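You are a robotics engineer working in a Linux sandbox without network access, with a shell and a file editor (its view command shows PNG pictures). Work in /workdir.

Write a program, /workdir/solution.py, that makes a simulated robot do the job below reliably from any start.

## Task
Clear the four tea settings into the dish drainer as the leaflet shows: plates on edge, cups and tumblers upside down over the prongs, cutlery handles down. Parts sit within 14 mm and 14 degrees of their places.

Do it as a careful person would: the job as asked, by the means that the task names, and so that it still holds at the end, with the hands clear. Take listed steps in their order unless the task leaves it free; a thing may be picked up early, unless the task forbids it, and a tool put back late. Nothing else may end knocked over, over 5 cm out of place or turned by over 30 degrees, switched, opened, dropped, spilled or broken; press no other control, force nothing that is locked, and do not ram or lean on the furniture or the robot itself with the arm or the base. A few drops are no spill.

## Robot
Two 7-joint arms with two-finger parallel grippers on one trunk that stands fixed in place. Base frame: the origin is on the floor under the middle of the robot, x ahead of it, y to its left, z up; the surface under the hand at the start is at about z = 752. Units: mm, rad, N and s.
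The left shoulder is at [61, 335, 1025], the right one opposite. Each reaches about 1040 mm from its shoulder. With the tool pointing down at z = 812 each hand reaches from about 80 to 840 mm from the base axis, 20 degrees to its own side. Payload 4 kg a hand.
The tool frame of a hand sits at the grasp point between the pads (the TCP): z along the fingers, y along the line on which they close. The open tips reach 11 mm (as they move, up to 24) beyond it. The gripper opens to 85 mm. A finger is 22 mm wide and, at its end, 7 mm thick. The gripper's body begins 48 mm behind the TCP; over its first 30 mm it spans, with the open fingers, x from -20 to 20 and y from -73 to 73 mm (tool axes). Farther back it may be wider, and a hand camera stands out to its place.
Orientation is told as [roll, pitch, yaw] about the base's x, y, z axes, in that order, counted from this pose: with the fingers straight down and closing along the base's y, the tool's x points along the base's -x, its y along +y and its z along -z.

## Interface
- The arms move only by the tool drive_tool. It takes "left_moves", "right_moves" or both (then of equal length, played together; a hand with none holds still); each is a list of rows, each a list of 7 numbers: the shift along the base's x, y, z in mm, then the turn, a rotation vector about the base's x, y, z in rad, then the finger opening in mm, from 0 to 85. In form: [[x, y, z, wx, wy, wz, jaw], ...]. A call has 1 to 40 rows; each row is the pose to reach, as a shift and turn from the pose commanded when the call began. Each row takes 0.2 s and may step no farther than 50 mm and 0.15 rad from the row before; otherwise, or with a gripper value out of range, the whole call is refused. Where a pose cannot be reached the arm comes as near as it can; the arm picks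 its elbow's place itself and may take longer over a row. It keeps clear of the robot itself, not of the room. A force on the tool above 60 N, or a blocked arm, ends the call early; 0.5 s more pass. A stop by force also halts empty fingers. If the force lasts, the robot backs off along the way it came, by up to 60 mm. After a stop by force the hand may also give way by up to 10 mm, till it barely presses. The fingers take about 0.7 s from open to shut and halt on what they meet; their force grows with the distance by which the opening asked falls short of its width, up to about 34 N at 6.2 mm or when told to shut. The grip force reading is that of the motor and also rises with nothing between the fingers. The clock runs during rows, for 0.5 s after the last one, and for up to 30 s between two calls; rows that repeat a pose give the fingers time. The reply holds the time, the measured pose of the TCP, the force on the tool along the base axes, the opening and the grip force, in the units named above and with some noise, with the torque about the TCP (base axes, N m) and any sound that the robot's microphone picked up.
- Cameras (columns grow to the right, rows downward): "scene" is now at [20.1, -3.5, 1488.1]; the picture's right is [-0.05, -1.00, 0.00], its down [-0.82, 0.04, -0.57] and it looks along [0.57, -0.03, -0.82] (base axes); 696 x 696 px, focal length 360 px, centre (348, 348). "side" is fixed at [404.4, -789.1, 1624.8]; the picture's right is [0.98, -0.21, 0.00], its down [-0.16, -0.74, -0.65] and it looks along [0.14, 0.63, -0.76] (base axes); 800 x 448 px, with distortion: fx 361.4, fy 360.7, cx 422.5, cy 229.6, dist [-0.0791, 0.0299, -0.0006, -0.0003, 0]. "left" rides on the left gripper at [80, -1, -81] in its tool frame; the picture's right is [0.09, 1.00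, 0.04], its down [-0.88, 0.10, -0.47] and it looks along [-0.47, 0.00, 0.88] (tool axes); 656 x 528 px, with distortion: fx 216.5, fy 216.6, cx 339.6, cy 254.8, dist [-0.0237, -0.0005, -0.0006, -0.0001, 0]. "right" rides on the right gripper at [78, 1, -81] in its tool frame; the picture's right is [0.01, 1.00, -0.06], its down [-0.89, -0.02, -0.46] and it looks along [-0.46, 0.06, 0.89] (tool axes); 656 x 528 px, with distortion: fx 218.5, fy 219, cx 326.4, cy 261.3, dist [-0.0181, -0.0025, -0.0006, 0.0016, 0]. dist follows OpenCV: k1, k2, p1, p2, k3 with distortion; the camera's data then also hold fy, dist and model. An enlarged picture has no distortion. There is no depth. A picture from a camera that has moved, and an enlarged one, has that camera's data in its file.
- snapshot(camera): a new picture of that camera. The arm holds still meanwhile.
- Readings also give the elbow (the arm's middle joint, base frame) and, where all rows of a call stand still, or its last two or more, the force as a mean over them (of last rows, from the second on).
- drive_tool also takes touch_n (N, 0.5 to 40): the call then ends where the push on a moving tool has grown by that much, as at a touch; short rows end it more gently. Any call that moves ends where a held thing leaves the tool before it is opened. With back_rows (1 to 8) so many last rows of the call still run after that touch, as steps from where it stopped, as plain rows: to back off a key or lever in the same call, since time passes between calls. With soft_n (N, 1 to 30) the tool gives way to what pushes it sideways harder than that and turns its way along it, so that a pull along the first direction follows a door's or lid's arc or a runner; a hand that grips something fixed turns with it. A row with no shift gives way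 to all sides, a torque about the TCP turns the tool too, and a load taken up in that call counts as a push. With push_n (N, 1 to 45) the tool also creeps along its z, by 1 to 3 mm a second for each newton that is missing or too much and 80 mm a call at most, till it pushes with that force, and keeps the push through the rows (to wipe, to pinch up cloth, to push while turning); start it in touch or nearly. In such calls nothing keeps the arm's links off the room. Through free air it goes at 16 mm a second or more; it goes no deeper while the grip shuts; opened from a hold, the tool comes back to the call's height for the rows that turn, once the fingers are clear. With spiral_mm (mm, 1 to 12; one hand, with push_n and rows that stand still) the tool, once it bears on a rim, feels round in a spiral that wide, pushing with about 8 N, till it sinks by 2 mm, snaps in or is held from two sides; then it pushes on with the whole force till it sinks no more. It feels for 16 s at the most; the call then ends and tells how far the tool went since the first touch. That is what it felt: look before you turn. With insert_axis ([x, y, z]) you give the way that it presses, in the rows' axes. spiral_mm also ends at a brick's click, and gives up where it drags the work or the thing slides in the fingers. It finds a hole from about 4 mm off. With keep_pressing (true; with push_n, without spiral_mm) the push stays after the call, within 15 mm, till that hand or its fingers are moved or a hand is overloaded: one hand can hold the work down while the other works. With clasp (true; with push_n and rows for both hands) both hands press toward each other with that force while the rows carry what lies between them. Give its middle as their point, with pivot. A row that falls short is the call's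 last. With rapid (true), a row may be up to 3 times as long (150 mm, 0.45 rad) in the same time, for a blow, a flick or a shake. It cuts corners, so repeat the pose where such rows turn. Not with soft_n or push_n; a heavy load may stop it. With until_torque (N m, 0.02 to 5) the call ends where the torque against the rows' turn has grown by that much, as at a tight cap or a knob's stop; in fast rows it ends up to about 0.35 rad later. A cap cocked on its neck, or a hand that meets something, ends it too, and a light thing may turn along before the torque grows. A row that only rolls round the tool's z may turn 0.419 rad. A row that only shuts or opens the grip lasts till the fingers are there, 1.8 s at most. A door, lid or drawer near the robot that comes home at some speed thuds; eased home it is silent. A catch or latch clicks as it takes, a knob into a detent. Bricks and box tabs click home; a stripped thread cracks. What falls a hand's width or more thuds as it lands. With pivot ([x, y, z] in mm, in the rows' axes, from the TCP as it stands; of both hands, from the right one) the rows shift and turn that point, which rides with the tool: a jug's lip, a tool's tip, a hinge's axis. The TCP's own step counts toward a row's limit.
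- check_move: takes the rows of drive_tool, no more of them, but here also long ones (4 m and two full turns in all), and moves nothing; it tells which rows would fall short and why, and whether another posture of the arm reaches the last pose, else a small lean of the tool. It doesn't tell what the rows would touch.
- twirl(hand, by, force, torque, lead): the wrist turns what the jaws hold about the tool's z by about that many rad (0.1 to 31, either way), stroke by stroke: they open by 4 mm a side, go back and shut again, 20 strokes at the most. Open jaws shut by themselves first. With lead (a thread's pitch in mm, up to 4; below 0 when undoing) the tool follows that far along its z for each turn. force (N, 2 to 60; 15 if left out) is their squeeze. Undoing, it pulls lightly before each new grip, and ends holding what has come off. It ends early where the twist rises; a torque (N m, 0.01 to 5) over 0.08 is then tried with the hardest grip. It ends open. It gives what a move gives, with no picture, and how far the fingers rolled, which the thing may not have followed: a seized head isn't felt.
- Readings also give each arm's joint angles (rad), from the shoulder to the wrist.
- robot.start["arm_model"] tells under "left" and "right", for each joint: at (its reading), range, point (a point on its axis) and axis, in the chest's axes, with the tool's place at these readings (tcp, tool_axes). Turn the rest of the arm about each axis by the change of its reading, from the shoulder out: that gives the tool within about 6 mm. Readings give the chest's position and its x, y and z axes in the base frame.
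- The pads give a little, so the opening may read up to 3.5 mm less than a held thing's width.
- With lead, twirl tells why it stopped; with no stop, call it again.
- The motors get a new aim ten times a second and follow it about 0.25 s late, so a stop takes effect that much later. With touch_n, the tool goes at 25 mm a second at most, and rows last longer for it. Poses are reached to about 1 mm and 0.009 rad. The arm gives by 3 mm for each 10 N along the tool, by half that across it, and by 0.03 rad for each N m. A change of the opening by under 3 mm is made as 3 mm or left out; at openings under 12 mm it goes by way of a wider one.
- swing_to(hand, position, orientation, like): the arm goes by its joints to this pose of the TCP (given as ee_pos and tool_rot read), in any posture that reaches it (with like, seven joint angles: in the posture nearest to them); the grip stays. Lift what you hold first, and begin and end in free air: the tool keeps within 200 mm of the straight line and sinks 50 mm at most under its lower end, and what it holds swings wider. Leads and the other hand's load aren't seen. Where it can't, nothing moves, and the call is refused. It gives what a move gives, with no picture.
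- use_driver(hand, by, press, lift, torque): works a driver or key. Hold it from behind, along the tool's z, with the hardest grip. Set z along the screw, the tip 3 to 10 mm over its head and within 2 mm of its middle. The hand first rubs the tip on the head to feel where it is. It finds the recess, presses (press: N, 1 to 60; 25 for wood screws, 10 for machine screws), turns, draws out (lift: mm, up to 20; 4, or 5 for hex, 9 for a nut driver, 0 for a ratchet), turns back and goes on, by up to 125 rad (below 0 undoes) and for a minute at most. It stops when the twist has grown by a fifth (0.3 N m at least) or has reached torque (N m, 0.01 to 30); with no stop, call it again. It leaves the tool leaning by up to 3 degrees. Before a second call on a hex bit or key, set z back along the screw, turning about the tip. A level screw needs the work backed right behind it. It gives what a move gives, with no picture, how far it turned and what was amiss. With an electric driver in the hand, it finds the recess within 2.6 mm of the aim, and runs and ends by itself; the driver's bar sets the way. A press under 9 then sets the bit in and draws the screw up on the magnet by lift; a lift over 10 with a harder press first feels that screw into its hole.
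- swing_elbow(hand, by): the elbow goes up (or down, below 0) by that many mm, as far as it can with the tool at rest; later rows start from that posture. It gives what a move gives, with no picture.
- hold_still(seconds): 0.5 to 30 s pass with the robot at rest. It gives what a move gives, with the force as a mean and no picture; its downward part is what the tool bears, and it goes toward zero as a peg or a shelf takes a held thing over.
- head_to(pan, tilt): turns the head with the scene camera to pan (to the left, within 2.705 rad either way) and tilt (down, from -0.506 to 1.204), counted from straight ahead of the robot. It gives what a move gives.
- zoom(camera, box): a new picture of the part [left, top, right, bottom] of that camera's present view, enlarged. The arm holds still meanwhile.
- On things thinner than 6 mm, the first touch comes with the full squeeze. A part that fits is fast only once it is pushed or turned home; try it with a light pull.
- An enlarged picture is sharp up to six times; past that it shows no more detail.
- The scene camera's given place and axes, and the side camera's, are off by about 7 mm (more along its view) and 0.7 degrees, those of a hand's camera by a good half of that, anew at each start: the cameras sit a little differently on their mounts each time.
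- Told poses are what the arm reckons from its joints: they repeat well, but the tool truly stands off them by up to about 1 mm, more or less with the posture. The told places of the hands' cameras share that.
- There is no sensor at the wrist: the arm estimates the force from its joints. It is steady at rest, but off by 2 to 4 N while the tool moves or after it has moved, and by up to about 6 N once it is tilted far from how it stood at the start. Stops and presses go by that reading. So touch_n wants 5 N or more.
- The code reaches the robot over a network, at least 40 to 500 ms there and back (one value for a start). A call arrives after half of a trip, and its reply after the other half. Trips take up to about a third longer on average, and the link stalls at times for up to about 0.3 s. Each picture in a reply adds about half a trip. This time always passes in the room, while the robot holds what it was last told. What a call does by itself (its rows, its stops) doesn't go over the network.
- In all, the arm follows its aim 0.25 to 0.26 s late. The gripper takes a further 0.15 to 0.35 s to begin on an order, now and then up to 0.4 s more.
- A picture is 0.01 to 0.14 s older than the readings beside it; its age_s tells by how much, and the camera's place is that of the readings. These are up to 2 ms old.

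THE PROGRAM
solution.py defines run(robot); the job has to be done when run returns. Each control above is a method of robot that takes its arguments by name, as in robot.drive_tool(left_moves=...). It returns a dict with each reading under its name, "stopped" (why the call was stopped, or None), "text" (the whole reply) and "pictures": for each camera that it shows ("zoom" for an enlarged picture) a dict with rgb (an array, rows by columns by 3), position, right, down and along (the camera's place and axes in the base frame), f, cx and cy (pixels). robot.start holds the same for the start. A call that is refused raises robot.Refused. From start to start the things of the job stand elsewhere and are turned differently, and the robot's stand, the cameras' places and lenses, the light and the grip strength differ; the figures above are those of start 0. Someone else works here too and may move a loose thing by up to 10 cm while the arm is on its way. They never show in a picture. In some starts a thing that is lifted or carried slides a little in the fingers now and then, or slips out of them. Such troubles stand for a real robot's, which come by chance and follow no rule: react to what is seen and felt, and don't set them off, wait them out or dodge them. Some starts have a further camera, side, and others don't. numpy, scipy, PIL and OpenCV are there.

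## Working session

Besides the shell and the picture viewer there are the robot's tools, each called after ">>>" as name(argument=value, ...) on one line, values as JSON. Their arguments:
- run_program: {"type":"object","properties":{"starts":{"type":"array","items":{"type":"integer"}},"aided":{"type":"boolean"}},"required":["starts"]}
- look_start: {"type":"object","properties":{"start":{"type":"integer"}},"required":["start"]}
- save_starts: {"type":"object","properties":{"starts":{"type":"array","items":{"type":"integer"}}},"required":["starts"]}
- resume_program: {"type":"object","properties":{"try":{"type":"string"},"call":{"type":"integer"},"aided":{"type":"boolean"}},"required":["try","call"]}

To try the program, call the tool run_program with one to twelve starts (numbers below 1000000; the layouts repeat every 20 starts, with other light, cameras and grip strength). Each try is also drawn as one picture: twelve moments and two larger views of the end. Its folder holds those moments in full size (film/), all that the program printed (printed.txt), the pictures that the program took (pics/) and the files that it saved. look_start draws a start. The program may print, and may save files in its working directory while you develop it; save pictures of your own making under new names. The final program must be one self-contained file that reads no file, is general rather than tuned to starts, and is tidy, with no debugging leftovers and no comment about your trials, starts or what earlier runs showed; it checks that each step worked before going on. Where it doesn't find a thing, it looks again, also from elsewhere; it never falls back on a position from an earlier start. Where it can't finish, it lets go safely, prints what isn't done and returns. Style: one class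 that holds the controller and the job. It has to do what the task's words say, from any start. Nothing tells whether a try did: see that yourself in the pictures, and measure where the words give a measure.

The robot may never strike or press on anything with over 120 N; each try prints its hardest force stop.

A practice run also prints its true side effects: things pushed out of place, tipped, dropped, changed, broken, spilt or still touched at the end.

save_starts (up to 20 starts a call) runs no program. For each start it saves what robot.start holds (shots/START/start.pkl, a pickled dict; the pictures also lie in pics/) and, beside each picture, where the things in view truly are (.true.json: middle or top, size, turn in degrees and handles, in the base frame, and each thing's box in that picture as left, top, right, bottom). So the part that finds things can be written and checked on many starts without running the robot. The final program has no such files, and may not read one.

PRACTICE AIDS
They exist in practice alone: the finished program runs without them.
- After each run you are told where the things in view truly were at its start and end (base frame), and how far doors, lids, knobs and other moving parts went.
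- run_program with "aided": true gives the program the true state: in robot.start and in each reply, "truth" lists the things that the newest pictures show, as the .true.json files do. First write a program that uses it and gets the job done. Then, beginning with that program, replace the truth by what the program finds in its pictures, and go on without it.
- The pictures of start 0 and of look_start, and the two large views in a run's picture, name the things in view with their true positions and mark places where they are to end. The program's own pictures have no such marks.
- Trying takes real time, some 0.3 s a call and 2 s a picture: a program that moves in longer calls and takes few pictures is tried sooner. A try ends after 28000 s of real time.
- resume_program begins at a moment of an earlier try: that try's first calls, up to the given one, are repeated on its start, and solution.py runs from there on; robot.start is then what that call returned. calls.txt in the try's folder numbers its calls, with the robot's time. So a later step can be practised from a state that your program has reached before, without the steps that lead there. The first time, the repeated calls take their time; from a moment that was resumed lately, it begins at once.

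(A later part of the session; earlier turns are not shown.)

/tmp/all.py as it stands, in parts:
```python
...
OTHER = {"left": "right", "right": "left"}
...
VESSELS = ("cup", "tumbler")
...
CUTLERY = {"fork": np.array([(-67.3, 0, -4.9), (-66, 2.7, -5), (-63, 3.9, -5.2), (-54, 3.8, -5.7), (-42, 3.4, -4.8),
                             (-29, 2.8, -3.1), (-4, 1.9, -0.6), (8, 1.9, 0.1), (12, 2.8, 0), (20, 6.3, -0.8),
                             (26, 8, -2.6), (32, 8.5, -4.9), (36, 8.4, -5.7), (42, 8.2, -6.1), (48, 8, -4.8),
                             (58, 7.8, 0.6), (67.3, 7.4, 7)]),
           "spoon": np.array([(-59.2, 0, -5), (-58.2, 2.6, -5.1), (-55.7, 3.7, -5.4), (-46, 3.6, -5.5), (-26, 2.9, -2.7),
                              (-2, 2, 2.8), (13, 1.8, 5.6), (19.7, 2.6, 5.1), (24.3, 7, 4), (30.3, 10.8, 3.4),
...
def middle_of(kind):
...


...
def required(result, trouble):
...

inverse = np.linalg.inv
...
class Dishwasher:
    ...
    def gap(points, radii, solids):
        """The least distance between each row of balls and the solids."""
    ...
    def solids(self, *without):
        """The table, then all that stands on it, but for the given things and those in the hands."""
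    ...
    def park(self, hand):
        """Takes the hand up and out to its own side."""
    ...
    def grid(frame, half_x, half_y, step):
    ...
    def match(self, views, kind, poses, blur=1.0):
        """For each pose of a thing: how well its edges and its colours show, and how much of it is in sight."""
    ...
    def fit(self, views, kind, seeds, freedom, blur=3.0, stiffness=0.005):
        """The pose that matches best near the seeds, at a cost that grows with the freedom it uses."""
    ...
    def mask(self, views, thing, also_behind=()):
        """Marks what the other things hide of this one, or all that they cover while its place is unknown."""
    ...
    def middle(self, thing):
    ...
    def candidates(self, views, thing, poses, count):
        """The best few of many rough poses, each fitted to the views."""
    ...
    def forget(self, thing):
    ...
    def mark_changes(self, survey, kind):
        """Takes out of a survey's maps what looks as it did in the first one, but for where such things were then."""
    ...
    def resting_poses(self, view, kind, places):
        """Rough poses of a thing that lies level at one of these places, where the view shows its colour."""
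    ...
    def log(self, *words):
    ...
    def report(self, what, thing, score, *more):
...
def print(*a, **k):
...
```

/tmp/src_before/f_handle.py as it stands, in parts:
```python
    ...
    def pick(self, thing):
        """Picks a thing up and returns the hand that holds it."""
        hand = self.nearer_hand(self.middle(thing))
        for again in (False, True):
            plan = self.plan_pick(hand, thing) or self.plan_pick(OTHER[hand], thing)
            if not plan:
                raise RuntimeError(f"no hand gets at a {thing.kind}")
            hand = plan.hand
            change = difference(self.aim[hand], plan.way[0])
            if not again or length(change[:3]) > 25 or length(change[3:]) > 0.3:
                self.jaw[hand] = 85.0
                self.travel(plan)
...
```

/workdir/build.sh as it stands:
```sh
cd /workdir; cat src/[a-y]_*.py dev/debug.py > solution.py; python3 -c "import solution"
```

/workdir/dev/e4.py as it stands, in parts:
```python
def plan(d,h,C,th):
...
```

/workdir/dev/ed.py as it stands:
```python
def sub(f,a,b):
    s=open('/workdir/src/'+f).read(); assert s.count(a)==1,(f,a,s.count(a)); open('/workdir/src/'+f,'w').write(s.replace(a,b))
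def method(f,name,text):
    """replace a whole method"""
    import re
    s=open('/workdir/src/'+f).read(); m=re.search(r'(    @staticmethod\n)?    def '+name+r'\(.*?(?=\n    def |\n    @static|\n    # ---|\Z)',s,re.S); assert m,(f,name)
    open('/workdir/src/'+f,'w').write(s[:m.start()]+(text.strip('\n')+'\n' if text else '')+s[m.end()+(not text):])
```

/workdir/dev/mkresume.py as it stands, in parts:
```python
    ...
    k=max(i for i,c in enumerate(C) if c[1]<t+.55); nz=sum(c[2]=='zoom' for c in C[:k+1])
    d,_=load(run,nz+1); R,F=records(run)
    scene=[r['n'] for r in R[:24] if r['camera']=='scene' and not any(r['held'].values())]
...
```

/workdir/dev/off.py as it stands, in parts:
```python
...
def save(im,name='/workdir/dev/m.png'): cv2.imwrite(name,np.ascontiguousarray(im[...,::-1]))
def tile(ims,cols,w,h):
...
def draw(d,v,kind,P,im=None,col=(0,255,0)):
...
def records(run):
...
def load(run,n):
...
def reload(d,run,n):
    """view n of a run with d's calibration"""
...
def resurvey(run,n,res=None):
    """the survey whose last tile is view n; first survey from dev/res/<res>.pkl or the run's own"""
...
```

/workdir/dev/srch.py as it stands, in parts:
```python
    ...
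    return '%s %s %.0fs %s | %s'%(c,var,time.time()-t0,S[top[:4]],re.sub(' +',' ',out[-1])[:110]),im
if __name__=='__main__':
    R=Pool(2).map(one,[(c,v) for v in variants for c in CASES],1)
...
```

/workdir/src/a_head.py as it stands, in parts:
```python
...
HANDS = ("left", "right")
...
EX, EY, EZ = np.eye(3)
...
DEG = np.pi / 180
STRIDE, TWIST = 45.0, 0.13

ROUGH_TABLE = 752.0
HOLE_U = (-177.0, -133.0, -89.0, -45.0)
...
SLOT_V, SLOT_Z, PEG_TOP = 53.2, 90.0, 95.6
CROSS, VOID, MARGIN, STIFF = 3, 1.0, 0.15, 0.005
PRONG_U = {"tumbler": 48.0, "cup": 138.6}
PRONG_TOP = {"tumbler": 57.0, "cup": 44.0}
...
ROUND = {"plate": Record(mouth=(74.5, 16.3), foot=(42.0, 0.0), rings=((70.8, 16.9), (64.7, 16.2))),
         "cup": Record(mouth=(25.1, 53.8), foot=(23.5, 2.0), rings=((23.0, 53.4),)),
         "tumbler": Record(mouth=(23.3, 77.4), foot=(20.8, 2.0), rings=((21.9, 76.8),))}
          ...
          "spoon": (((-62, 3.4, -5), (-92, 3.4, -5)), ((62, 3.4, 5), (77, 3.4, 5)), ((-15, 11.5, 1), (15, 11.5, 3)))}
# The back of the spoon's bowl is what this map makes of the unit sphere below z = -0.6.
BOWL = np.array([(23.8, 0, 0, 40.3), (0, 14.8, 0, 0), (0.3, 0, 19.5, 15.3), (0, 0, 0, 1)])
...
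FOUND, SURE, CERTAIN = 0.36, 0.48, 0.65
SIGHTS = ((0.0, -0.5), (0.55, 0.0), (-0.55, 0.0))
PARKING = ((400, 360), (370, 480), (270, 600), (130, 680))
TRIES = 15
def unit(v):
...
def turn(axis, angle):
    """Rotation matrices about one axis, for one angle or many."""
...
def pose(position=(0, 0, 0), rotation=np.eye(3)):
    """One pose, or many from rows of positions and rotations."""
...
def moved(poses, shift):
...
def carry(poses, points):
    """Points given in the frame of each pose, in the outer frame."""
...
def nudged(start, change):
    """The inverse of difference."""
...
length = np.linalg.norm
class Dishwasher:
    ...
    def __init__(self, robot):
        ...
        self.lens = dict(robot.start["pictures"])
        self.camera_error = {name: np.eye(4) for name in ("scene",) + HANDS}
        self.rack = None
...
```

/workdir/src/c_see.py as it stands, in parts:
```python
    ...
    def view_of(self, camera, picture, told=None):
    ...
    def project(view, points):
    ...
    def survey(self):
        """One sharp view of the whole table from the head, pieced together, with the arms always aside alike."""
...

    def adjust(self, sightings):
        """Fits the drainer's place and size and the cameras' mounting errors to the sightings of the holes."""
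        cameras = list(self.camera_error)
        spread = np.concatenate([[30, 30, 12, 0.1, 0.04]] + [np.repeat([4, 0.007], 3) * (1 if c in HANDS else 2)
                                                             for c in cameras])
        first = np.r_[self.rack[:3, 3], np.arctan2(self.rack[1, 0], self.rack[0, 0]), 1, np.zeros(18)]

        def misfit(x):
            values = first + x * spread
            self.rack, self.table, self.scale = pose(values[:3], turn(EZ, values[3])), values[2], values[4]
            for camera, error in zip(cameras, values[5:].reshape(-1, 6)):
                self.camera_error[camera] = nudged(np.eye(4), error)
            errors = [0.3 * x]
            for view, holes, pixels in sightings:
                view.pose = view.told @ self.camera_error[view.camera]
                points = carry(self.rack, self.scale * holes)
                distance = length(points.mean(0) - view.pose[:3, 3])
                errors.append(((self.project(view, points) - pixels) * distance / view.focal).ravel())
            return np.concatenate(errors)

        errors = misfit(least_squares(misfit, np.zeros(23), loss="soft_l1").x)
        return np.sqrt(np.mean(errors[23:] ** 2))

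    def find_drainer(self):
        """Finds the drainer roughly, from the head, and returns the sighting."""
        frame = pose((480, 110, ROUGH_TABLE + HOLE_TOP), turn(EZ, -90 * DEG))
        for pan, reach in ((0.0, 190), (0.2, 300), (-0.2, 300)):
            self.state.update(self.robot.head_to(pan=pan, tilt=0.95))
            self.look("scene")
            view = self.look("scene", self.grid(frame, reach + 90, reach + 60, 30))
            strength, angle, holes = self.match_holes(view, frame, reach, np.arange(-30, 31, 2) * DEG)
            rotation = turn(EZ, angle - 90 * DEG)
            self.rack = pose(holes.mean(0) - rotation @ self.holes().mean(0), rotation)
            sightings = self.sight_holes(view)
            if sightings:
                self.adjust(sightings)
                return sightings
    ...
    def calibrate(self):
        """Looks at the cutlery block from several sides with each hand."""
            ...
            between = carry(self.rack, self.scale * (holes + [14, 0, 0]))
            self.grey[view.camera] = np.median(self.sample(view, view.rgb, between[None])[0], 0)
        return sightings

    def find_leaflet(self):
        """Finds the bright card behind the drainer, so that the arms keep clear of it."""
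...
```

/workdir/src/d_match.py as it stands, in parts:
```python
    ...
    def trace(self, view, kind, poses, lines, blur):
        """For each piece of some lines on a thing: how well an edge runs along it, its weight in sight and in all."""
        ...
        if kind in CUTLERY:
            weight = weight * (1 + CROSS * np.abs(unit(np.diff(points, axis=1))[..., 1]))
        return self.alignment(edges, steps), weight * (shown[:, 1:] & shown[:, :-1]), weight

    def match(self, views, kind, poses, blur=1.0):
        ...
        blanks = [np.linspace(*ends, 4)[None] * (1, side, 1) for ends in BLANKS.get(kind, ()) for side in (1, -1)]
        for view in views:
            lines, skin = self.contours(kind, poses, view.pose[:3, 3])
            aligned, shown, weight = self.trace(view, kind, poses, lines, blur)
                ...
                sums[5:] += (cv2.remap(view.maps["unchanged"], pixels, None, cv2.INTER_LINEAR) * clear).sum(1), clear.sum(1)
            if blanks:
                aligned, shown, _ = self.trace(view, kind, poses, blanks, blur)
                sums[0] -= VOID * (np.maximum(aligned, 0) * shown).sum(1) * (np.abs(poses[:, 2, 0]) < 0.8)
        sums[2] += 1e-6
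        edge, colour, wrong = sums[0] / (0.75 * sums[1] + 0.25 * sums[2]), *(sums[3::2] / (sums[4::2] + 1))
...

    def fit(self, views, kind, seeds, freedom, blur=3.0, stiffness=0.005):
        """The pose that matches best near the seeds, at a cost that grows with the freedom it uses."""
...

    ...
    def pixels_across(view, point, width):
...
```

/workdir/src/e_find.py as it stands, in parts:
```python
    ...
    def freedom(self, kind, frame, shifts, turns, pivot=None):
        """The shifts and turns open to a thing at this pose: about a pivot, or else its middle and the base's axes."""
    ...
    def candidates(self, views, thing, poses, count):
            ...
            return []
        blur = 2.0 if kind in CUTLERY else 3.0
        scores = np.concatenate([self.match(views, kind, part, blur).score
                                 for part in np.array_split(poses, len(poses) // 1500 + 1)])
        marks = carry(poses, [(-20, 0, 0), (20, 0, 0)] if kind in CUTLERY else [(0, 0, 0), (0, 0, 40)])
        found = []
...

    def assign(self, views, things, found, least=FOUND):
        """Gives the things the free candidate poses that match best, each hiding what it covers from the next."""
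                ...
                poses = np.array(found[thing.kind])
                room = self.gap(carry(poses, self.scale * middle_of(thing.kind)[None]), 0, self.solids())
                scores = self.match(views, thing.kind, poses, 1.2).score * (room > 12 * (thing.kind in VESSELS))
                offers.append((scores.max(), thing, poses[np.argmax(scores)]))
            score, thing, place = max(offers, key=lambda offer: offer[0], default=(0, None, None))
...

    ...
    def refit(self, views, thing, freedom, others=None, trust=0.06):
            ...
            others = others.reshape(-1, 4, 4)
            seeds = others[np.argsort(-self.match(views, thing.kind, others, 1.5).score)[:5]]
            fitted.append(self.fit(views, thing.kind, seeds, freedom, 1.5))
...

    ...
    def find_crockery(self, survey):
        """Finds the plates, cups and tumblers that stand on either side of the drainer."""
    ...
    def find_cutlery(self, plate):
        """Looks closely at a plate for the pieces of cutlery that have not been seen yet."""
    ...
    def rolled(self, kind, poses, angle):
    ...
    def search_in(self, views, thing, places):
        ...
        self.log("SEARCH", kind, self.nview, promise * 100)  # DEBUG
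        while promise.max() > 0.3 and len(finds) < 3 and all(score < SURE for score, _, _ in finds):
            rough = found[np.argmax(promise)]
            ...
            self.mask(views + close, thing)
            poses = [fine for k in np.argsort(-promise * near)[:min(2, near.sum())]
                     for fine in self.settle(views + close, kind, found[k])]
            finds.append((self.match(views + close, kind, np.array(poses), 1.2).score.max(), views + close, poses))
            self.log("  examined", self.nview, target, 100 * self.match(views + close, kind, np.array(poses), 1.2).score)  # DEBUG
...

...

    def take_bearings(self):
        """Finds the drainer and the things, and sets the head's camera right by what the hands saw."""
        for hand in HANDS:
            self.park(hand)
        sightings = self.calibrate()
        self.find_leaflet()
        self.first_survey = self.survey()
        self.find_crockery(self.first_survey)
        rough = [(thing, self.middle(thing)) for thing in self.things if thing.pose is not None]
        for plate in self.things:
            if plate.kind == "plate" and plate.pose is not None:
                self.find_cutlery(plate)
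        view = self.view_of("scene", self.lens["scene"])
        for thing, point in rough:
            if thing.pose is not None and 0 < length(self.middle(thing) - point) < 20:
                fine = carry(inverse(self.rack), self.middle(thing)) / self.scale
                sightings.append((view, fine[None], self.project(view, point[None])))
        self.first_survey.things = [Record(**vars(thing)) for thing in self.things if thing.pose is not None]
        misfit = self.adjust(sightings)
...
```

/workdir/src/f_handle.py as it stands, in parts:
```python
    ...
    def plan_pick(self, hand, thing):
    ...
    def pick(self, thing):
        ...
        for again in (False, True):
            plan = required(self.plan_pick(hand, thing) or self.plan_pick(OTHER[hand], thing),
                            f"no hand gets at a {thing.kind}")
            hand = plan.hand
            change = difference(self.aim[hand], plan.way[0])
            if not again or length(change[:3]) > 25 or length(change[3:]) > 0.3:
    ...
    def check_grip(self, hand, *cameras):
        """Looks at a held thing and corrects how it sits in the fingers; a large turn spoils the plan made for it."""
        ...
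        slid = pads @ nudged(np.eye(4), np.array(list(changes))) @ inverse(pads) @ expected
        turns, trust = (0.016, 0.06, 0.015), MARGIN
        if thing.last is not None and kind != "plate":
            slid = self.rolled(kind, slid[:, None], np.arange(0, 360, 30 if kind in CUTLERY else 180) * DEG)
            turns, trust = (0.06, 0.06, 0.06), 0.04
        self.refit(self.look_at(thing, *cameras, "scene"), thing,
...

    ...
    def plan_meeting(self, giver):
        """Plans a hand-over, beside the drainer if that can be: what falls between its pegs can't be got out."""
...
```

```bash
cd /workdir/dev; cat > e7.py <<'EOF'
from ed import *
method('c_see.py','adjust','''
    def adjust(self, sightings):
        """Fits the drainer's place and size, the cameras' mounting errors and the arms' offsets to the sightings."""
        cameras = list(self.camera_error)
        spread = np.r_[30, 30, 12, 0.1, 0.04, np.repeat([CAMERA_DOUBT[camera] + (1.0,) for camera in cameras], 3)]
        first = np.r_[self.rack[:3, 3], np.arctan2(self.rack[1, 0], self.rack[0, 0]), 1, np.zeros(27)]

        def misfit(x):
            values = first + x * spread
            self.rack, self.table, self.scale = pose(values[:3], turn(EZ, values[3])), values[2], values[4]
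            errors, offsets = [0.15 * x], {}
            for camera, error in zip(cameras, values[5:].reshape(-1, 9)):
                self.camera_error[camera], offsets[camera] = nudged(np.eye(4), error[:6]), error[6:]
            for view, holes, pixels in sightings:
                view.pose = view.told @ self.camera_error[view.camera]
                points = carry(self.rack, self.scale * holes) + offsets[view.camera]
                distance = length(points.mean(0) - view.pose[:3, 3])
                errors.append(((self.project(view, points) - pixels) * distance / view.focal).ravel())
            return np.concatenate(errors)

        errors = misfit(least_squares(misfit, np.zeros(len(first)), loss="soft_l1").x)
        return np.sqrt(np.mean(errors[len(first):] ** 2))

    def adjust_head(self, rough, fine):
        """Corrects the head's camera so that what it showed at the rough points comes to lie at the fine ones."""
        view = self.view_of("scene", self.lens["scene"])
        pixels = self.project(view, np.array(rough))

        def misfit(x):
            self.camera_error["scene"] = nudged(np.eye(4), x * np.repeat(CAMERA_DOUBT["scene"], 3))
            view.pose = view.told @ self.camera_error["scene"]
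            return np.r_[0.3 * x, 2.5 * (self.project(view, np.array(fine)) - pixels).ravel()]

        errors = misfit(least_squares(misfit, np.zeros(6), loss="soft_l1").x)
        self.log("rack", self.rack[:3, 3], "%.3f" % self.scale, "misfit %.2f" % errors[6:].std(), len(rough))  # DEBUG
''')
sub('c_see.py','''        errors = misfit(least_squares(misfit, np.zeros(6), loss="soft_l1").x)
''','''        errors = \\
        misfit(least_squares(misfit, np.zeros(6), loss="soft_l1").x)
'''.replace('''        errors = \\
        misfit(least_squares(misfit, np.zeros(6), loss="soft_l1").x)
''','''        misfit(least_squares(misfit, np.zeros(6), loss="soft_l1").x)
        errors = misfit(least_squares(misfit, np.zeros(6), loss="soft_l1").x)  # DEBUG
'''))
sub('c_see.py','''between[None])[0], 0)
        return sightings
''','''between[None])[0], 0)
''')
sub('a_head.py','''STRIDE, TWIST = 45.0, 0.13
''','''STRIDE, TWIST = 45.0, 0.13
CAMERA_DOUBT = {"scene": (8.0, 0.014), "left": (4.0, 0.007), "right": (4.0, 0.007)}
''')
sub('a_head.py','''for name in ("scene",) + HANDS}''','''for name in CAMERA_DOUBT}''')
method('e_find.py','take_bearings','''
    def take_bearings(self):
        """Finds the drainer and the things, and sets the head's camera right by what the hands saw."""
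        for hand in HANDS:
            self.park(hand)
        self.calibrate()
        self.find_leaflet()
        self.first_survey = self.survey()
        self.find_crockery(self.first_survey)
        rough = [(thing, self.middle(thing)) for thing in self.things if thing.pose is not None]
        for plate in self.things:
            if plate.kind == "plate" and plate.pose is not None:
                self.find_cutlery(plate)
        self.first_survey.things = [Record(**vars(thing)) for thing in self.things if thing.pose is not None]
        pairs = [(point, self.middle(thing)) for thing, point in rough
                 if thing.pose is not None and 0 < length(self.middle(thing) - point) < 20]
        self.adjust_head(*zip(*pairs, *[(hole, hole) for hole in carry(self.rack, self.scale * self.holes())]))
''')
EOF
PYTHONPATH=. python3 e7.py
cat >> off.py <<'EOF'
def recal(d,run):
    """redo the calibration of an old run with the present code; things move along with the drainer's change"""
    T,S,rack,sc=pickle.load(open('/workdir/dev/cal.pkl','rb'))[run]; R,F=records(run)
    import json; J=json.load(open(sorted(glob.glob(f'/workdir/runs/{run}/pics/*_scene.json'))[1])); d.lens['scene']=dict(R[0]['picture'],f=J['f'],cx=J['cx'],cy=J['cy'],rgb=np.zeros((696,696,3),np.uint8))
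    old=d.view_of('scene',d.lens['scene']); P=np.array([d.middle(t) for t in R[22]['things'] if t.kind in ROUND and t.pose is not None]); px=d.project(old,P)
    d.adjust(S); new=d.view_of('scene',d.lens['scene']); rays=np.c_[(px-new.centre)/new.focal,np.ones(len(px))]*800; H=carry(d.rack,d.scale*d.holes())
    d.adjust_head(np.r_[carry(new.pose,rays),H],np.r_[P,H])
EOF
sed -i "s/    d,_=load(run,nz+1); R,F=records(run)/    d,_=load(run,nz+1); R,F=records(run); recal(d,run)/" mkresume.py
export OMP_NUM_THREADS=1 OPENBLAS_NUM_THREADS=1; cat > t24.py <<'EOF'
from off import *
run='022_start43'
d,_=load(run,22); th=next(t for t in d.things if t.last is not None); th.pose=None; recal(d,'020_start43')
T=pose((640,-98,768),turn(EZ,21*DEG)@turn(EY,4*DEG)@turn(EX,np.pi))
for N in ((9,10,11),(19,20,21)):
  V=[reload(d,run,n) for n in N]; d.mask(V,th)
  for roll in (0,np.pi):
    out=[]
    for dz in range(-10,9,2):
      P=moved(d.rolled('spoon',T,roll),dz*EZ); F=d.fit(V,'spoon',[P]*3,d.freedom('spoon',P,(3,3,0),(.03,.03,.03)),1.5)
      out.append([d.match(V,'spoon',F[None],b).score[0] for b in (1.2,.5)])
    print(N,roll>0,(np.array(out).T*100).round().astype(int).tolist())
EOF
python3 -W ignore t24.py
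```

```text
rack [600.17 -10.17 752.19] 0.961 misfit 0.29 20
(9, 10, 11) False [[39, 46, 53, 51, 56, 57, 51, 47, 43, 40], [29, 33, 35, 33, 38, 41, 33, 32, 30, 27]]
(9, 10, 11) True [[49, 50, 50, 49, 44, 41, 37, 40, 36, 33], [36, 39, 35, 33, 31, 29, 26, 29, 25, 23]]
(19, 20, 21) False [[38, 45, 45, 49, 51, 55, 50, 47, 42, 40], [29, 31, 31, 33, 37, 40, 33, 31, 28, 27]]
(19, 20, 21) True [[41, 47, 48, 49, 41, 38, 31, 32, 34, 32], [31, 32, 32, 33, 28, 24, 24, 21, 24, 22]]
```

```bash
cd /workdir/dev; cat > e7.py <<'EOF'
from ed import *
method('e_find.py','rolled','''
    def rolled(self, kind, poses, angle, at=0.0):
        """Poses turned about their x axes: through a vessel's middle, or through cutlery so far along it."""
        centre = pose(self.scale * (np.interp(at, *CUTLERY[kind].T[::2]) * EZ if kind in CUTLERY else middle_of(kind)))
        return poses @ centre @ pose(rotation=turn(EX, angle)) @ inverse(centre)
''')
sub('f_handle.py','''            slid = self.rolled(kind, slid[:, None], np.arange(0, 360, 30 if kind in CUTLERY else 180) * DEG)
''','''            rolls = np.arange(0, 360, 30 if kind in CUTLERY else 180) * DEG
            slid = self.rolled(kind, slid[:, None], rolls, (inverse(expected) @ pads)[0, 3])
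''')
sub('e_find.py','''                room = self.gap(carry(poses, self.scale * middle_of(thing.kind)[None]), 0, self.solids())
                scores = self.match(views, thing.kind, poses, 1.2).score * (room > 12 * (thing.kind in VESSELS))
''','''                scores = self.match(views, thing.kind, poses, 1.2).score * self.likelihood(thing.kind, poses)
''')
sub('e_find.py','''    def assign(self''','''    def likelihood(self, kind, poses):
        """Is nil for poses inside other things, and less for cutlery on its side, which any wire resembles."""
        room = self.gap(carry(poses, self.scale * middle_of(kind)[None]) + 3 * EZ, 0, self.solids())
        return (room > 12 * (kind in VESSELS)) * (1 - 0.15 * (kind in CUTLERY) * poses[:, 2, 1] ** 2)

    def assign(self''')
EOF
PYTHONPATH=. python3 e7.py
export OMP_NUM_THREADS=1 OPENBLAS_NUM_THREADS=1; cat > t24.py <<'EOF'
from off import *
run='022_start43'
d,_=load(run,26); recal(d,'020_start43'); V=[reload(d,run,n) for n in (26,27,28)]; d.look_at=lambda *a:V; d.drive=lambda *a:0; t0=time.time()
try: d.check_grip('right')
except RuntimeError as e: print(e)
print(time.time()-t0, d.held['right'].grip); d.jaw={'right':0,'left':85}; print(d.plan_meeting('right').cost)
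EOF
python3 -W ignore t24.py;  python3 -W ignore mkresume.py 020s43:247 020s48:630 019s22:285 019s26:206 019s41:262 019s24:425; cd ..; sh build.sh
```

```text
rack [600.17 -10.17 752.19] 0.961 misfit 0.29 20
  v0 FIT spoon 0.38 [ 598. -344.  903.] y89 t120 | err [-1.18  3.37 -3.26] y90 t122  [-0.3   4.09 -2.58] d [-5.87  0.69 -1.38 12.   57.45 74.92] 1 0.55 0.13 0.58
a spoon has turned in the fingers
2.402510643005371 [[ 0.97  0.02  0.26 44.49]
 [ 0.    1.   -0.07 -0.51]
 [-0.26  0.07  0.96 17.83]
 [ 0.    0.    0.    1.  ]]
1.6543899618717277
rack [600.17 -10.17 752.19] 0.961 misfit 0.29 20
020_start43 (150, 247.3, 'hold_still') [('spoon', True)]
rack [590.81  90.06 742.55] 0.999 misfit 0.07 20
020_start48 (327, 629.5, 'hold_still') [('fork', True)]
rack [545.26 -58.74 745.62] 1.016 misfit 0.06 20
019_start22 (178, 284.6, 'drive_tool') [('spoon', True)]
rack [514.66 -93.64 741.98] 0.978 misfit 0.09 20
019_start26 (134, 205.5, 'drive_tool') [('spoon', True)]
rack [504.98   1.87 744.06] 0.983 misfit 0.08 20
019_start41 (142, 262.5, 'drive_tool') [('spoon', True)]
rack [546.31   8.79 749.5 ] 1.023 misfit 0.08 20
019_start24 (257, 424.8, 'drive_tool') [('fork', True)]
```

```bash
cd /workdir/dev; cat > e7.py <<'EOF'
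from ed import *
sub('d_match.py','''            if blanks:
                aligned, shown, _ = self.trace(view, kind, poses, blanks, blur)
                sums[0] -= VOID * (np.maximum(aligned, 0) * shown).sum(1) * (np.abs(poses[:, 2, 0]) < 0.8)
''','''            if blanks and lying.any():
                aligned, shown, _ = self.trace(view, kind, poses, blanks, blur)
                sums[0] -= (np.maximum(aligned, 0) * shown).sum(1) * lying
''')
sub('d_match.py','''        for view in views:
            lines, skin =''','''        lying = (np.abs(poses[:, 2, 0]) < 0.8) & (poses[:, 2, 3] < self.table + 110)
        for view in views:
            lines, skin =''')
sub('d_match.py','''freedom, blur=3.0, stiffness=0.005)''','''freedom, blur=3.0)''')
sub('d_match.py','''STIFF * ''','''0.005 * ''')
sub('d_match.py','''(1 + CROSS * ''','''(1 + CROSSWISE_WEIGHT * ''')
sub('f_handle.py','''0.015), MARGIN''','''0.015), 0.15''')
sub('a_head.py','''CROSS, VOID, MARGIN, STIFF = 3, 1.0, 0.15, 0.005
''','')
sub('a_head.py','''# The back of the spoon''','''# Only the few edges that run across a slim piece tell where it lies lengthwise, so they count for more.
CROSSWISE_WEIGHT = 3.0
# The back of the spoon''')
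EOF
PYTHONPATH=. python3 e7.py; export OMP_NUM_THREADS=1 OPENBLAS_NUM_THREADS=1; python3 -W ignore t24.py | grep FIT; cd ..; sh build.sh
```

```text
  v0 FIT spoon 0.38 [ 598. -344.  903.] y89 t120 | err [-1.15  3.34 -3.37] y90 t122  [-0.27  4.18 -2.63] d [-5.83  0.66 -1.49 12.06 57.36 74.98] 1 0.56 0.12 0.58
```

>>> resume_program(try="020_start43", call=150, aided=true)

```text
start 43: the program ran to its end; ended at 348 s after 64 calls; force stops 0; side effects: none; picture: runs/023_start43/film.png
truly, at the start (base frame, mm): dish drainer middle [602.0, -10.0, 798.0], turned -94.0 degrees; blue cake plate middle [582.0, 302.0, 761.0], turned -68.0 degrees; cake fork middle [575.0, 320.0, 772.0], turned 22.0 degrees; coffee spoon middle [589.0, 283.0, 770.0], turned 19.0 degrees; blue cup middle [443.0, -519.0, 777.0], turned -169.0 degrees; yellow tumbler middle [747.0, 426.0, 789.0], turned 82.0 degrees; blue cake plate middle [775.0, 285.0, 761.0], turned -132.0 degrees; cake fork middle [788.0, 299.0, 772.0], turned -42.0 degrees; coffee spoon middle [761.0, 267.0, 771.0], turned 138.0 degrees; blue cup middle [610.0, 443.0, 777.0], turned 42.0 degrees; yellow tumbler middle [828.0, 460.0, 789.0], turned 36.0 degrees; blue cake plate middle [504.0, -328.0, 761.0], turned -84.0 degrees; cake fork middle [502.0, -309.0, 771.0], turned -5.0 degrees; coffee spoon middle [506.0, -348.0, 770.0], turned 6.0 degrees; blue cup middle [654.0, -498.0, 777.0], turned 123.0 degrees; yellow tumbler middle [519.0, 476.0, 789.0], turned -132.0 degrees
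truly, at the end (base frame, mm): dish drainer middle [602.0, -10.0, 798.0], turned -94.0 degrees; blue cake plate middle [582.0, 302.0, 761.0], turned -68.0 degrees; cake fork middle [575.0, 320.0, 772.0], turned 22.0 degrees; coffee spoon middle [501.0, 46.0, 818.0], turned 84.0 degrees; blue cup middle [443.0, -519.0, 777.0], turned -169.0 degrees; yellow tumbler middle [747.0, 426.0, 789.0], turned 82.0 degrees; blue cake plate middle [775.0, 285.0, 761.0], turned -132.0 degrees; cake fork middle [788.0, 299.0, 772.0], turned -42.0 degrees; coffee spoon middle [505.0, 89.0, 818.0], turned 83.0 degrees; blue cup middle [610.0, 443.0, 777.0], turned 42.0 degrees; yellow tumbler middle [828.0, 460.0, 789.0], turned 36.0 degrees; blue cake plate middle [504.0, -328.0, 761.0], turned -84.0 degrees; cake fork middle [502.0, -309.0, 771.0], turned -5.0 degrees; coffee spoon middle [511.0, 174.0, 819.0], turned 49.0 degrees; blue cup middle [654.0, -498.0, 777.0], turned 123.0 degrees; yellow tumbler middle [519.0, 476.0, 789.0], turned -132.0 degrees
Not in the drainer: spoon, fork, fork, fork, fork, plate, plate, plate, plate, cup, cup, cup, cup, tumbler, tumbler, tumbler, tumbler
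```

>>> resume_program(try="020_start48", call=327, aided=true)

```text
start 48: the program ran to its end; ended at 683 s after 23 calls; force stops 0; side effects: none; picture: runs/024_start48/film.png
truly, at the start (base frame, mm): dish drainer middle [590.0, 90.0, 790.0], turned -86.0 degrees; blue cake plate middle [466.0, 386.0, 752.0], turned -176.0 degrees; cake fork middle [486.0, 387.0, 764.0], turned -87.0 degrees; coffee spoon middle [451.0, 384.0, 762.0], turned 94.0 degrees; blue cup middle [750.0, 614.0, 769.0], turned 9.0 degrees; yellow tumbler middle [657.0, -370.0, 781.0], turned 118.0 degrees; blue cake plate middle [662.0, 396.0, 752.0], turned -118.0 degrees; cake fork middle [671.0, 413.0, 764.0], turned -28.0 degrees; coffee spoon middle [652.0, 374.0, 762.0], turned 152.0 degrees; blue cup middle [580.0, -348.0, 769.0], turned -166.0 degrees; yellow tumbler middle [607.0, 544.0, 781.0], turned 81.0 degrees; blue cake plate middle [487.0, -242.0, 752.0], turned 89.0 degrees; cake fork middle [486.0, -262.0, 764.0], turned 175.0 degrees; coffee spoon middle [488.0, -221.0, 762.0], turned 179.0 degrees; blue cup middle [500.0, -375.0, 769.0], turned -90.0 degrees; yellow tumbler middle [463.0, 522.0, 781.0], turned -100.0 degrees
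truly, at the end (base frame, mm): dish drainer middle [590.0, 90.0, 790.0], turned -86.0 degrees; blue cake plate middle [466.0, 386.0, 752.0], turned -176.0 degrees; cake fork middle [526.0, 140.0, 819.0], turned 89.0 degrees; coffee spoon middle [480.0, 133.0, 812.0], turned 93.0 degrees; blue cup middle [750.0, 614.0, 769.0], turned 9.0 degrees; yellow tumbler middle [657.0, -370.0, 781.0], turned 118.0 degrees; blue cake plate middle [662.0, 396.0, 752.0], turned -118.0 degrees; cake fork middle [524.0, 184.0, 819.0], turned 91.0 degrees; coffee spoon middle [476.0, 176.0, 812.0], turned 89.0 degrees; blue cup middle [580.0, -348.0, 769.0], turned -166.0 degrees; yellow tumbler middle [607.0, 544.0, 781.0], turned 81.0 degrees; blue cake plate middle [487.0, -242.0, 752.0], turned 89.0 degrees; cake fork middle [518.0, 272.0, 819.0], turned 93.0 degrees; coffee spoon middle [469.0, 263.0, 812.0], turned 93.0 degrees; blue cup middle [500.0, -375.0, 769.0], turned -90.0 degrees; yellow tumbler middle [463.0, 522.0, 781.0], turned -100.0 degrees
Not in the drainer: fork, plate, plate, plate, plate, cup, cup, cup, cup, tumbler, tumbler, tumbler, tumbler
```

```bash
cd /workdir; for r in runs/023_start43 runs/024_start48; do grep -v -E "refit (plate|cup|tumbler)" $r/log.txt | cut -c1-170 | head -28; done
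```

```text
 247 ===== spoon 1
 255 SEARCH spoon 8 [43.3 42.5 42.7 29.1 43.2 43.5 23.  22.1]
 274   examined 11 [628.7 -91.3 767.2] [46.  43.7 44.3 38.4 43.9 43.1 45.  44.6]
 274   v11 found spoon 0.45 [637. -96. 763.] y18 t175 | err [-2.6  2.3 -4.7] y21 t176  [-0.3  0.7 -6.7]
 274 ===== spoon 1
 280   v13 refit spoon 0.61 [638. -98. 763.] y23 t175 | err [-1.6  0.1 -4.7] y21 t176  [ 1.7 -4.6 -6.7] d [ 1.  -2.2  0.  -0.  -0.   5.7]
 280 pick right shallow cost 4.5 z [ 0.1 -0.  -1. ] jaw 19 [ 0.3  0.8 -0.1  1.2  0.2  1.1 -0.1]
 285   v15 refit spoon 0.43 [638. -99. 763.] y23 t175 | err [-2.3 -1.2 -4.7] y21 t176  [ 1.6 -4.2 -6.7] d [-0.7 -1.3  0.  -0.   0.  -0.4]
 291 gripped 6.9 want 6.0 [0.6, 0.0, -1.2]
 294 meet cost 2.9 [297.  27. 184.] [-0.8  1.1 -0.9  1.2  0.   1.3  1.8] [ 0.4  1.  -0.5  0.8 -0.2  0.9  1.1]
 307   v18 FIT spoon 0.46 [ 604. -348.  902.] y90 t138 | err [-1.2 -0.1 -4.1] y89 t141  [-0.1  4.4 -5.6] d [-0.1 -1.8 -1.1 -3.2  0.1  0.3] 0 0.60 0.26 0.48
 316 taken 23.1 want 23.3 [1.4, -0.8, -0.4] [-3.0, -0.1, -0.4]
 319 place left 0 cost 0.6 z [ 0. -0. -1.] [-0.2  0.6 -0.8  1.4  0.4  1.4  1. ]
 325   v20 FIT spoon 0.51 [510. 166. 886.] y113 t94 | err [-0.2 -1.5 -2.5] y82 t93  [ 1.6 -0.2  0. ] d [ 0.6 -5.1  0.5 -3.8 -1.5  0.1] 0 0.49 0.51
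 325   drainer 0.58 0.89
 333    short: left stopped in row 13 (left hand): the force on the tool changed by as much as was asked; the commanded pose now lies on the row's line, as far along as t
 333 touched -2.617900067297228 [0.1, 0.5, 0.3]
 334 seated at -2.6 [0.2, 0.5, 0.2]
 341   v23 FIT spoon 0.50 [511. 172. 818.] y42 t93 | err [ 0.5 -2.1 -1.2] y49 t93  [-0.5  3.5 -0.3] d [ 2.1  0.3  1.7  0.3  4.5 11.9] 0 0.40 0.60
 341 SEAT spoon 0 [-1.2  1.9 -0.9] [-4.2 -3.5 11.7]
 630 ===== fork 1
 631    short: right stopped in row 1 (right hand): the held thing left the tool; the commanded pose is now the measured one [-303.  -267.4  126.2   -0.    -0.1   -0.8] [
 640 SEARCH fork 8 [30.4 31.9 28.1 30.5 22.  32.1 29.4 16. ]
 664   examined 11 [ 635.7 -180.8  757.5] [35.6 25.3 32.9 20.3 36.  25.9 32.9 20.5]
 664   v11 found fork 0.36 [ 649. -185.  749.] y-5 t8
 664 ===== fork 1
 664 TROUBLE no hand gets at a fork
 664 ===== fork 2
 664 TROUBLE no hand gets at a fork
 664 ===== fork 3
 664 TROUBLE no hand gets at a fork
 664 ===== fork 4
 664 TROUBLE no hand gets at a fork
 664 ===== fork 5
 664 TROUBLE no hand gets at a fork
 664 ===== fork 6
 664 TROUBLE no hand gets at a fork
 664 ===== fork 7
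 664 TROUBLE no hand gets at a fork
 664 ===== fork 8
 664 TROUBLE no hand gets at a fork
 664 ===== fork 9
 664 TROUBLE no hand gets at a fork
 664 ===== fork 10
 664 TROUBLE no hand gets at a fork
 664 ===== fork 11
 664 TROUBLE no hand gets at a fork
 664 ===== fork 12
```

```bash
cd /workdir/dev; export OMP_NUM_THREADS=1 OPENBLAS_NUM_THREADS=1; cat > t25.py <<'EOF'
# t25.py RUN last_tile res kind : survey + three close views
from off import *
run,n,res,kind=sys.argv[1],int(sys.argv[2]),int(sys.argv[3]),sys.argv[4]
d,v=resurvey(run,n,res); d.mark_changes(v,kind)
t=next(t for t in d.things if t.pose is None); d.mask([v],t); last=np.r_[t.last[:2],d.table]; print(t.last)
F=np.array(d.candidates([v],t,d.resting_poses(v,kind,d.grid(pose(last),120,120,4)),8)); sc=d.match([v],kind,F,1.5).score; print(sc); im=None
for k in np.argsort(-sc)[:3][::-1]: im=draw(d,v,kind,F[k],im,(0,255,0) if k==np.argmax(sc) else (255,0,0))
c=d.project(v,last).astype(int); S=np.s_[max(0,c[1]-200):c[1]+200,max(0,c[0]-250):c[0]+250]
ims=[im[S],np.dstack([(1-v.maps['unchanged'])*255*(v.clear>5e3)]*3)[S],v.rgb[S]*1.2]
ims+=[reload(d,run,n+k).rgb*1.2 for k in (1,2,3)]
save(tile(ims,3,480,386))
EOF
python3 -W ignore t25.py 024_start48 8 630 fork
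```

```text
[ 707.2  -188.96  863.13]
[0.3  0.32 0.28 0.31 0.22 0.32 0.29 0.16]
```

View /workdir/dev/m.png

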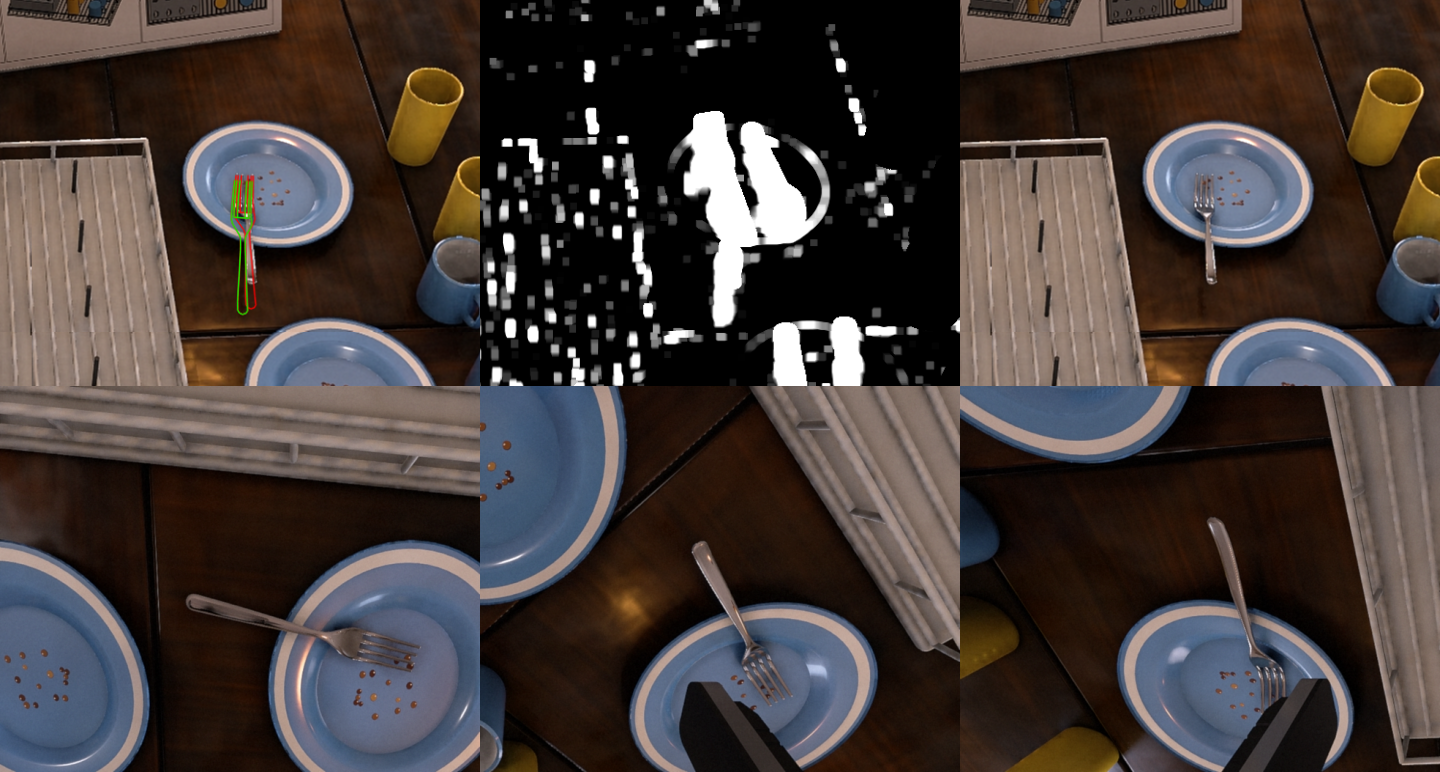

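```bash
cd /workdir/dev; cat > e7.py <<'EOF'
from ed import *
method('e_find.py','settle','''
    def settle(self, views, kind, roughs):
        """The poses, any way up and at any height and tilt, that fit best near rough ones from the first view."""
        centre, sight = pose(self.scale * middle_of(kind)), unit(views[0].pose[:3, 3] - roughs[0, :3, 3])
        spread = np.array((8, 2.5, 2.5, 0.08, 0.2, 0.08) if kind in CUTLERY else (4, 4, 4, 0.2, 0.2, 0))
        changes = nudged(np.eye(4), spread * self.random.normal(size=(GUESSES, 6)))
        tried = moved(self.random.choice(roughs, GUESSES) @ centre @ changes @ inverse(centre),
                      np.outer(self.random.triangular(-30, 0, 100, GUESSES), sight))
        for roll in range(0, 360, 90 if kind in CUTLERY else 180):
            poses = self.rolled(kind, tried, roll * DEG)
            seeds = poses[np.argsort(-self.scores(views, kind, poses, 2.0))[:20]]
            yield self.fit(views, kind, seeds, Record(pivot=centre, spread=spread), 2)
''')
sub('d_match.py','''    def fit(self''','''    def scores(self, views, kind, poses, blur):
        return np.concatenate([self.match(views, kind, part, blur).score
                               for part in np.array_split(np.array(poses), len(poses) // 1500 + 1)])

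    def fit(self''')
sub('e_find.py','''        blur = 2.0 if kind in CUTLERY else 3.0
        scores = np.concatenate([self.match(views, kind, part, blur).score
                                 for part in np.array_split(poses, len(poses) // 1500 + 1)])
''','''        scores = self.scores(views, kind, poses, 2.0 if kind in CUTLERY else 3.0)
''')
sub('e_find.py','''np.argsort(-self.match(views, thing.kind, others, 1.5).score)''','''np.argsort(-self.scores(views, thing.kind, others, 1.5))''')
sub('e_find.py','''            poses = [fine for k in np.argsort(-promise * near)[:min(2, near.sum())]
                     for fine in self.settle(views + close, kind, found[k])]
''','''            poses = list(self.settle(views + close, kind, found[near & (promise > 0.75 * promise.max())]))
''')
sub('e_find.py','promise.max() > 0.3 and','promise.max() > 0.25 and')
sub('a_head.py','''SIGHTS = ((0.0, -0.5), (0.55, 0.0), (-0.55, 0.0))
''','''SIGHTS = ((0.0, -0.65), (0.55, -0.15), (-0.55, -0.15))
GUESSES = 20000
''')
EOF
PYTHONPATH=. python3 e7.py; export OMP_NUM_THREADS=1 OPENBLAS_NUM_THREADS=1; cat > t26.py <<'EOF'
# replays searches: t26.py [case numbers]
from off import *
from multiprocessing import Pool
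CASES=[('022_start43',8,247,9,'020_start43'),('022_start43',8,247,19,'020_start43'),('023_start43',8,247,9,0),('024_start48',8,630,9,0)]
exec(open('cases.py').read())
def one(c):
    run,n,res,m,old=c; d,v=resurvey(run,n,res); d.log=lambda *a:0
    if old: recal(d,old); v.pose=v.told@d.camera_error['scene']
    t=next(t for t in d.things if t.pose is None); kind=t.kind; d.mark_changes(v,kind); V=[v]+[reload(d,run,m+k) for k in range(3)]; d.mask(V,t); t0=time.time()
    F=np.array(d.candidates([v],t,d.resting_poses(v,kind,d.grid(pose(np.r_[t.last[:2],d.table]),120,120,4)),8)); pr=d.match([v],kind,F,1.5).score
    near=length(F[:,:3,3]-F[pr.argmax(),:3,3],axis=1)<40; P=np.array(list(d.settle(V,kind,F[near&(pr>.75*pr.max())]))); s=d.scores(V,kind,P,1.2); t.pose=P[np.argmax(s*d.likelihood(kind,P))]
    o=[]; d.log=lambda *a:o.append(' '.join(map(str,a))); d.seen=records(run)[0][m-1]['truth']; d.report(run,t,s.max(),'promise %.2f'%pr.max(),(100*s).round(),'%.0fs'%(time.time()-t0)); ims=[]
    for w in V:
        c=d.project(w,d.middle(t)).astype(int); r=d.pixels_across(w,d.middle(t),75); ims.append(draw(d,w,kind,t.pose)[max(0,c[1]-r):c[1]+r,max(0,c[0]-r):c[0]+r])
    return o[0],ims
if __name__=='__main__':
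    R=Pool(2).map(one,[CASES[int(k)] for k in sys.argv[1:]] or CASES,1)
    for r in R: print(r[0])
    save(tile(sum((r[1] for r in R),[]),4 if len(R)<4 else 8,*[300 if len(R)<4 else 190]*2))
EOF
touch cases.py; python3 -W ignore t26.py
```

```text
  v0 022_start43 spoon 0.48 [640. -98. 762.] y25 t168 | err [ 0.02  0.06 -5.91] y21 t176  [ 2.17 -5.8  -3.05] promise 0.43 [45. 42. 48. 40.] 8s
  v0 022_start43 spoon 0.49 [639. -98. 767.] y22 t171 | err [-1.32 -0.29 -0.83] y21 t176  [ 1.22 -3.32  0.05] promise 0.43 [44. 48. 49. 42.] 8s
  v0 023_start43 spoon 0.49 [640. -98. 762.] y25 t167 | err [ 0.05  0.27 -5.75] y21 t176  [ 2.24 -5.96 -3.3 ] promise 0.43 [46. 44. 49. 41.] 8s
  v0 024_start48 fork 0.63 [ 652. -186.  763.] y-4 t11 promise 0.32 [63. 35. 47. 29.] 9s
```

View /workdir/dev/m.png

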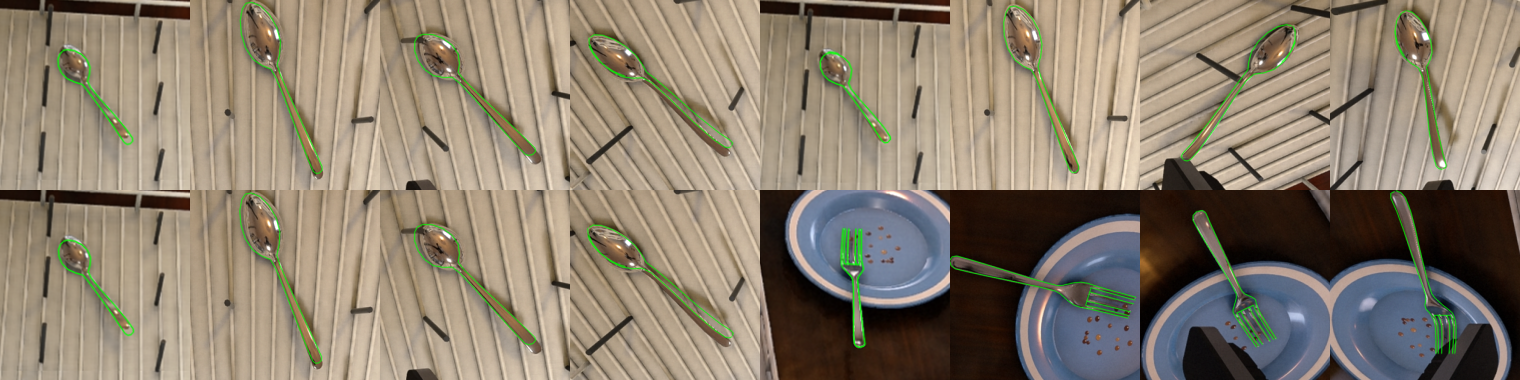

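```bash
cd /workdir/dev; cat > e7.py <<'EOF'
from ed import *
sub('e_find.py','''self.scores(views, kind, poses, 2.0))[:20]]
            yield self.fit(views, kind''','''self.scores(views[-3:], kind, poses, 2.0))[:20]]
            yield self.fit(views[-3:], kind''')
sub('e_find.py','that fit best near rough ones from the first view','that fit the close views best near rough ones')
EOF
PYTHONPATH=. python3 e7.py; export OMP_NUM_THREADS=1 OPENBLAS_NUM_THREADS=1; python3 -W ignore t26.py; cd ..; sh build.sh
```

```text
  v0 022_start43 spoon 0.47 [639. -98. 767.] y22 t174 | err [-0.81  0.16 -0.93] y21 t176  [ 1.47 -3.69  1.23] promise 0.43 [45. 42. 47. 38.] 6s
  v0 022_start43 spoon 0.46 [639. -98. 767.] y22 t168 | err [-1.27 -0.25 -0.99] y21 t176  [ 1.43 -3.75  0.45] promise 0.43 [44. 39. 46. 39.] 6s
  v0 023_start43 spoon 0.49 [640. -98. 767.] y22 t174 | err [-0.37  0.41 -0.91] y21 t176  [ 1.41 -3.66  0.72] promise 0.43 [47. 43. 49. 39.] 6s
  v0 024_start48 fork 0.61 [ 652. -186.  763.] y-4 t11 promise 0.32 [61. 35. 47. 30.] 7s
```

```bash
cd /workdir/dev; cat > e7.py <<'EOF'
from ed import *
sub('f_handle.py','''            plan = required(self.plan_pick(hand, thing) or self.plan_pick(OTHER[hand], thing),
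                            f"no hand gets at a {thing.kind}")
            hand = plan.hand
''','''            plan = self.plan_pick(hand, thing) or self.plan_pick(OTHER[hand], thing)
            if not plan and thing.last is not None:
                self.forget(thing)
            hand = required(plan, f"no hand gets at a {thing.kind}").hand
''')
EOF
PYTHONPATH=. python3 e7.py; cd ..; sh build.sh; cat > dev/l.sh <<'EOF'
# l.sh RUN [lines] [from_time] [width]: short log
awk -v t=${3:-0} '$1>=t' /workdir/runs/$(echo $1 | sed s/s/_start/)/log.txt | grep -v -E "refit (plate|cup|tumbler) 0\.[4-9]|=====|changed by as much|drainer 0\.[5-9]|seated at" | sed -E 's/ +/ /g; s/\[ /[/g; s/ \]/]/g; s/^( [0-9]+ (pick|place|meet) [^]]*\]( jaw [0-9]+)?).*/\1/; s/^( [0-9]+ (gripped|taken|touched) [^[]*).*/\1/' | cut -c1-${4:-130} | uniq | head -${2:-30}
EOF
```

```text
(no output)
```

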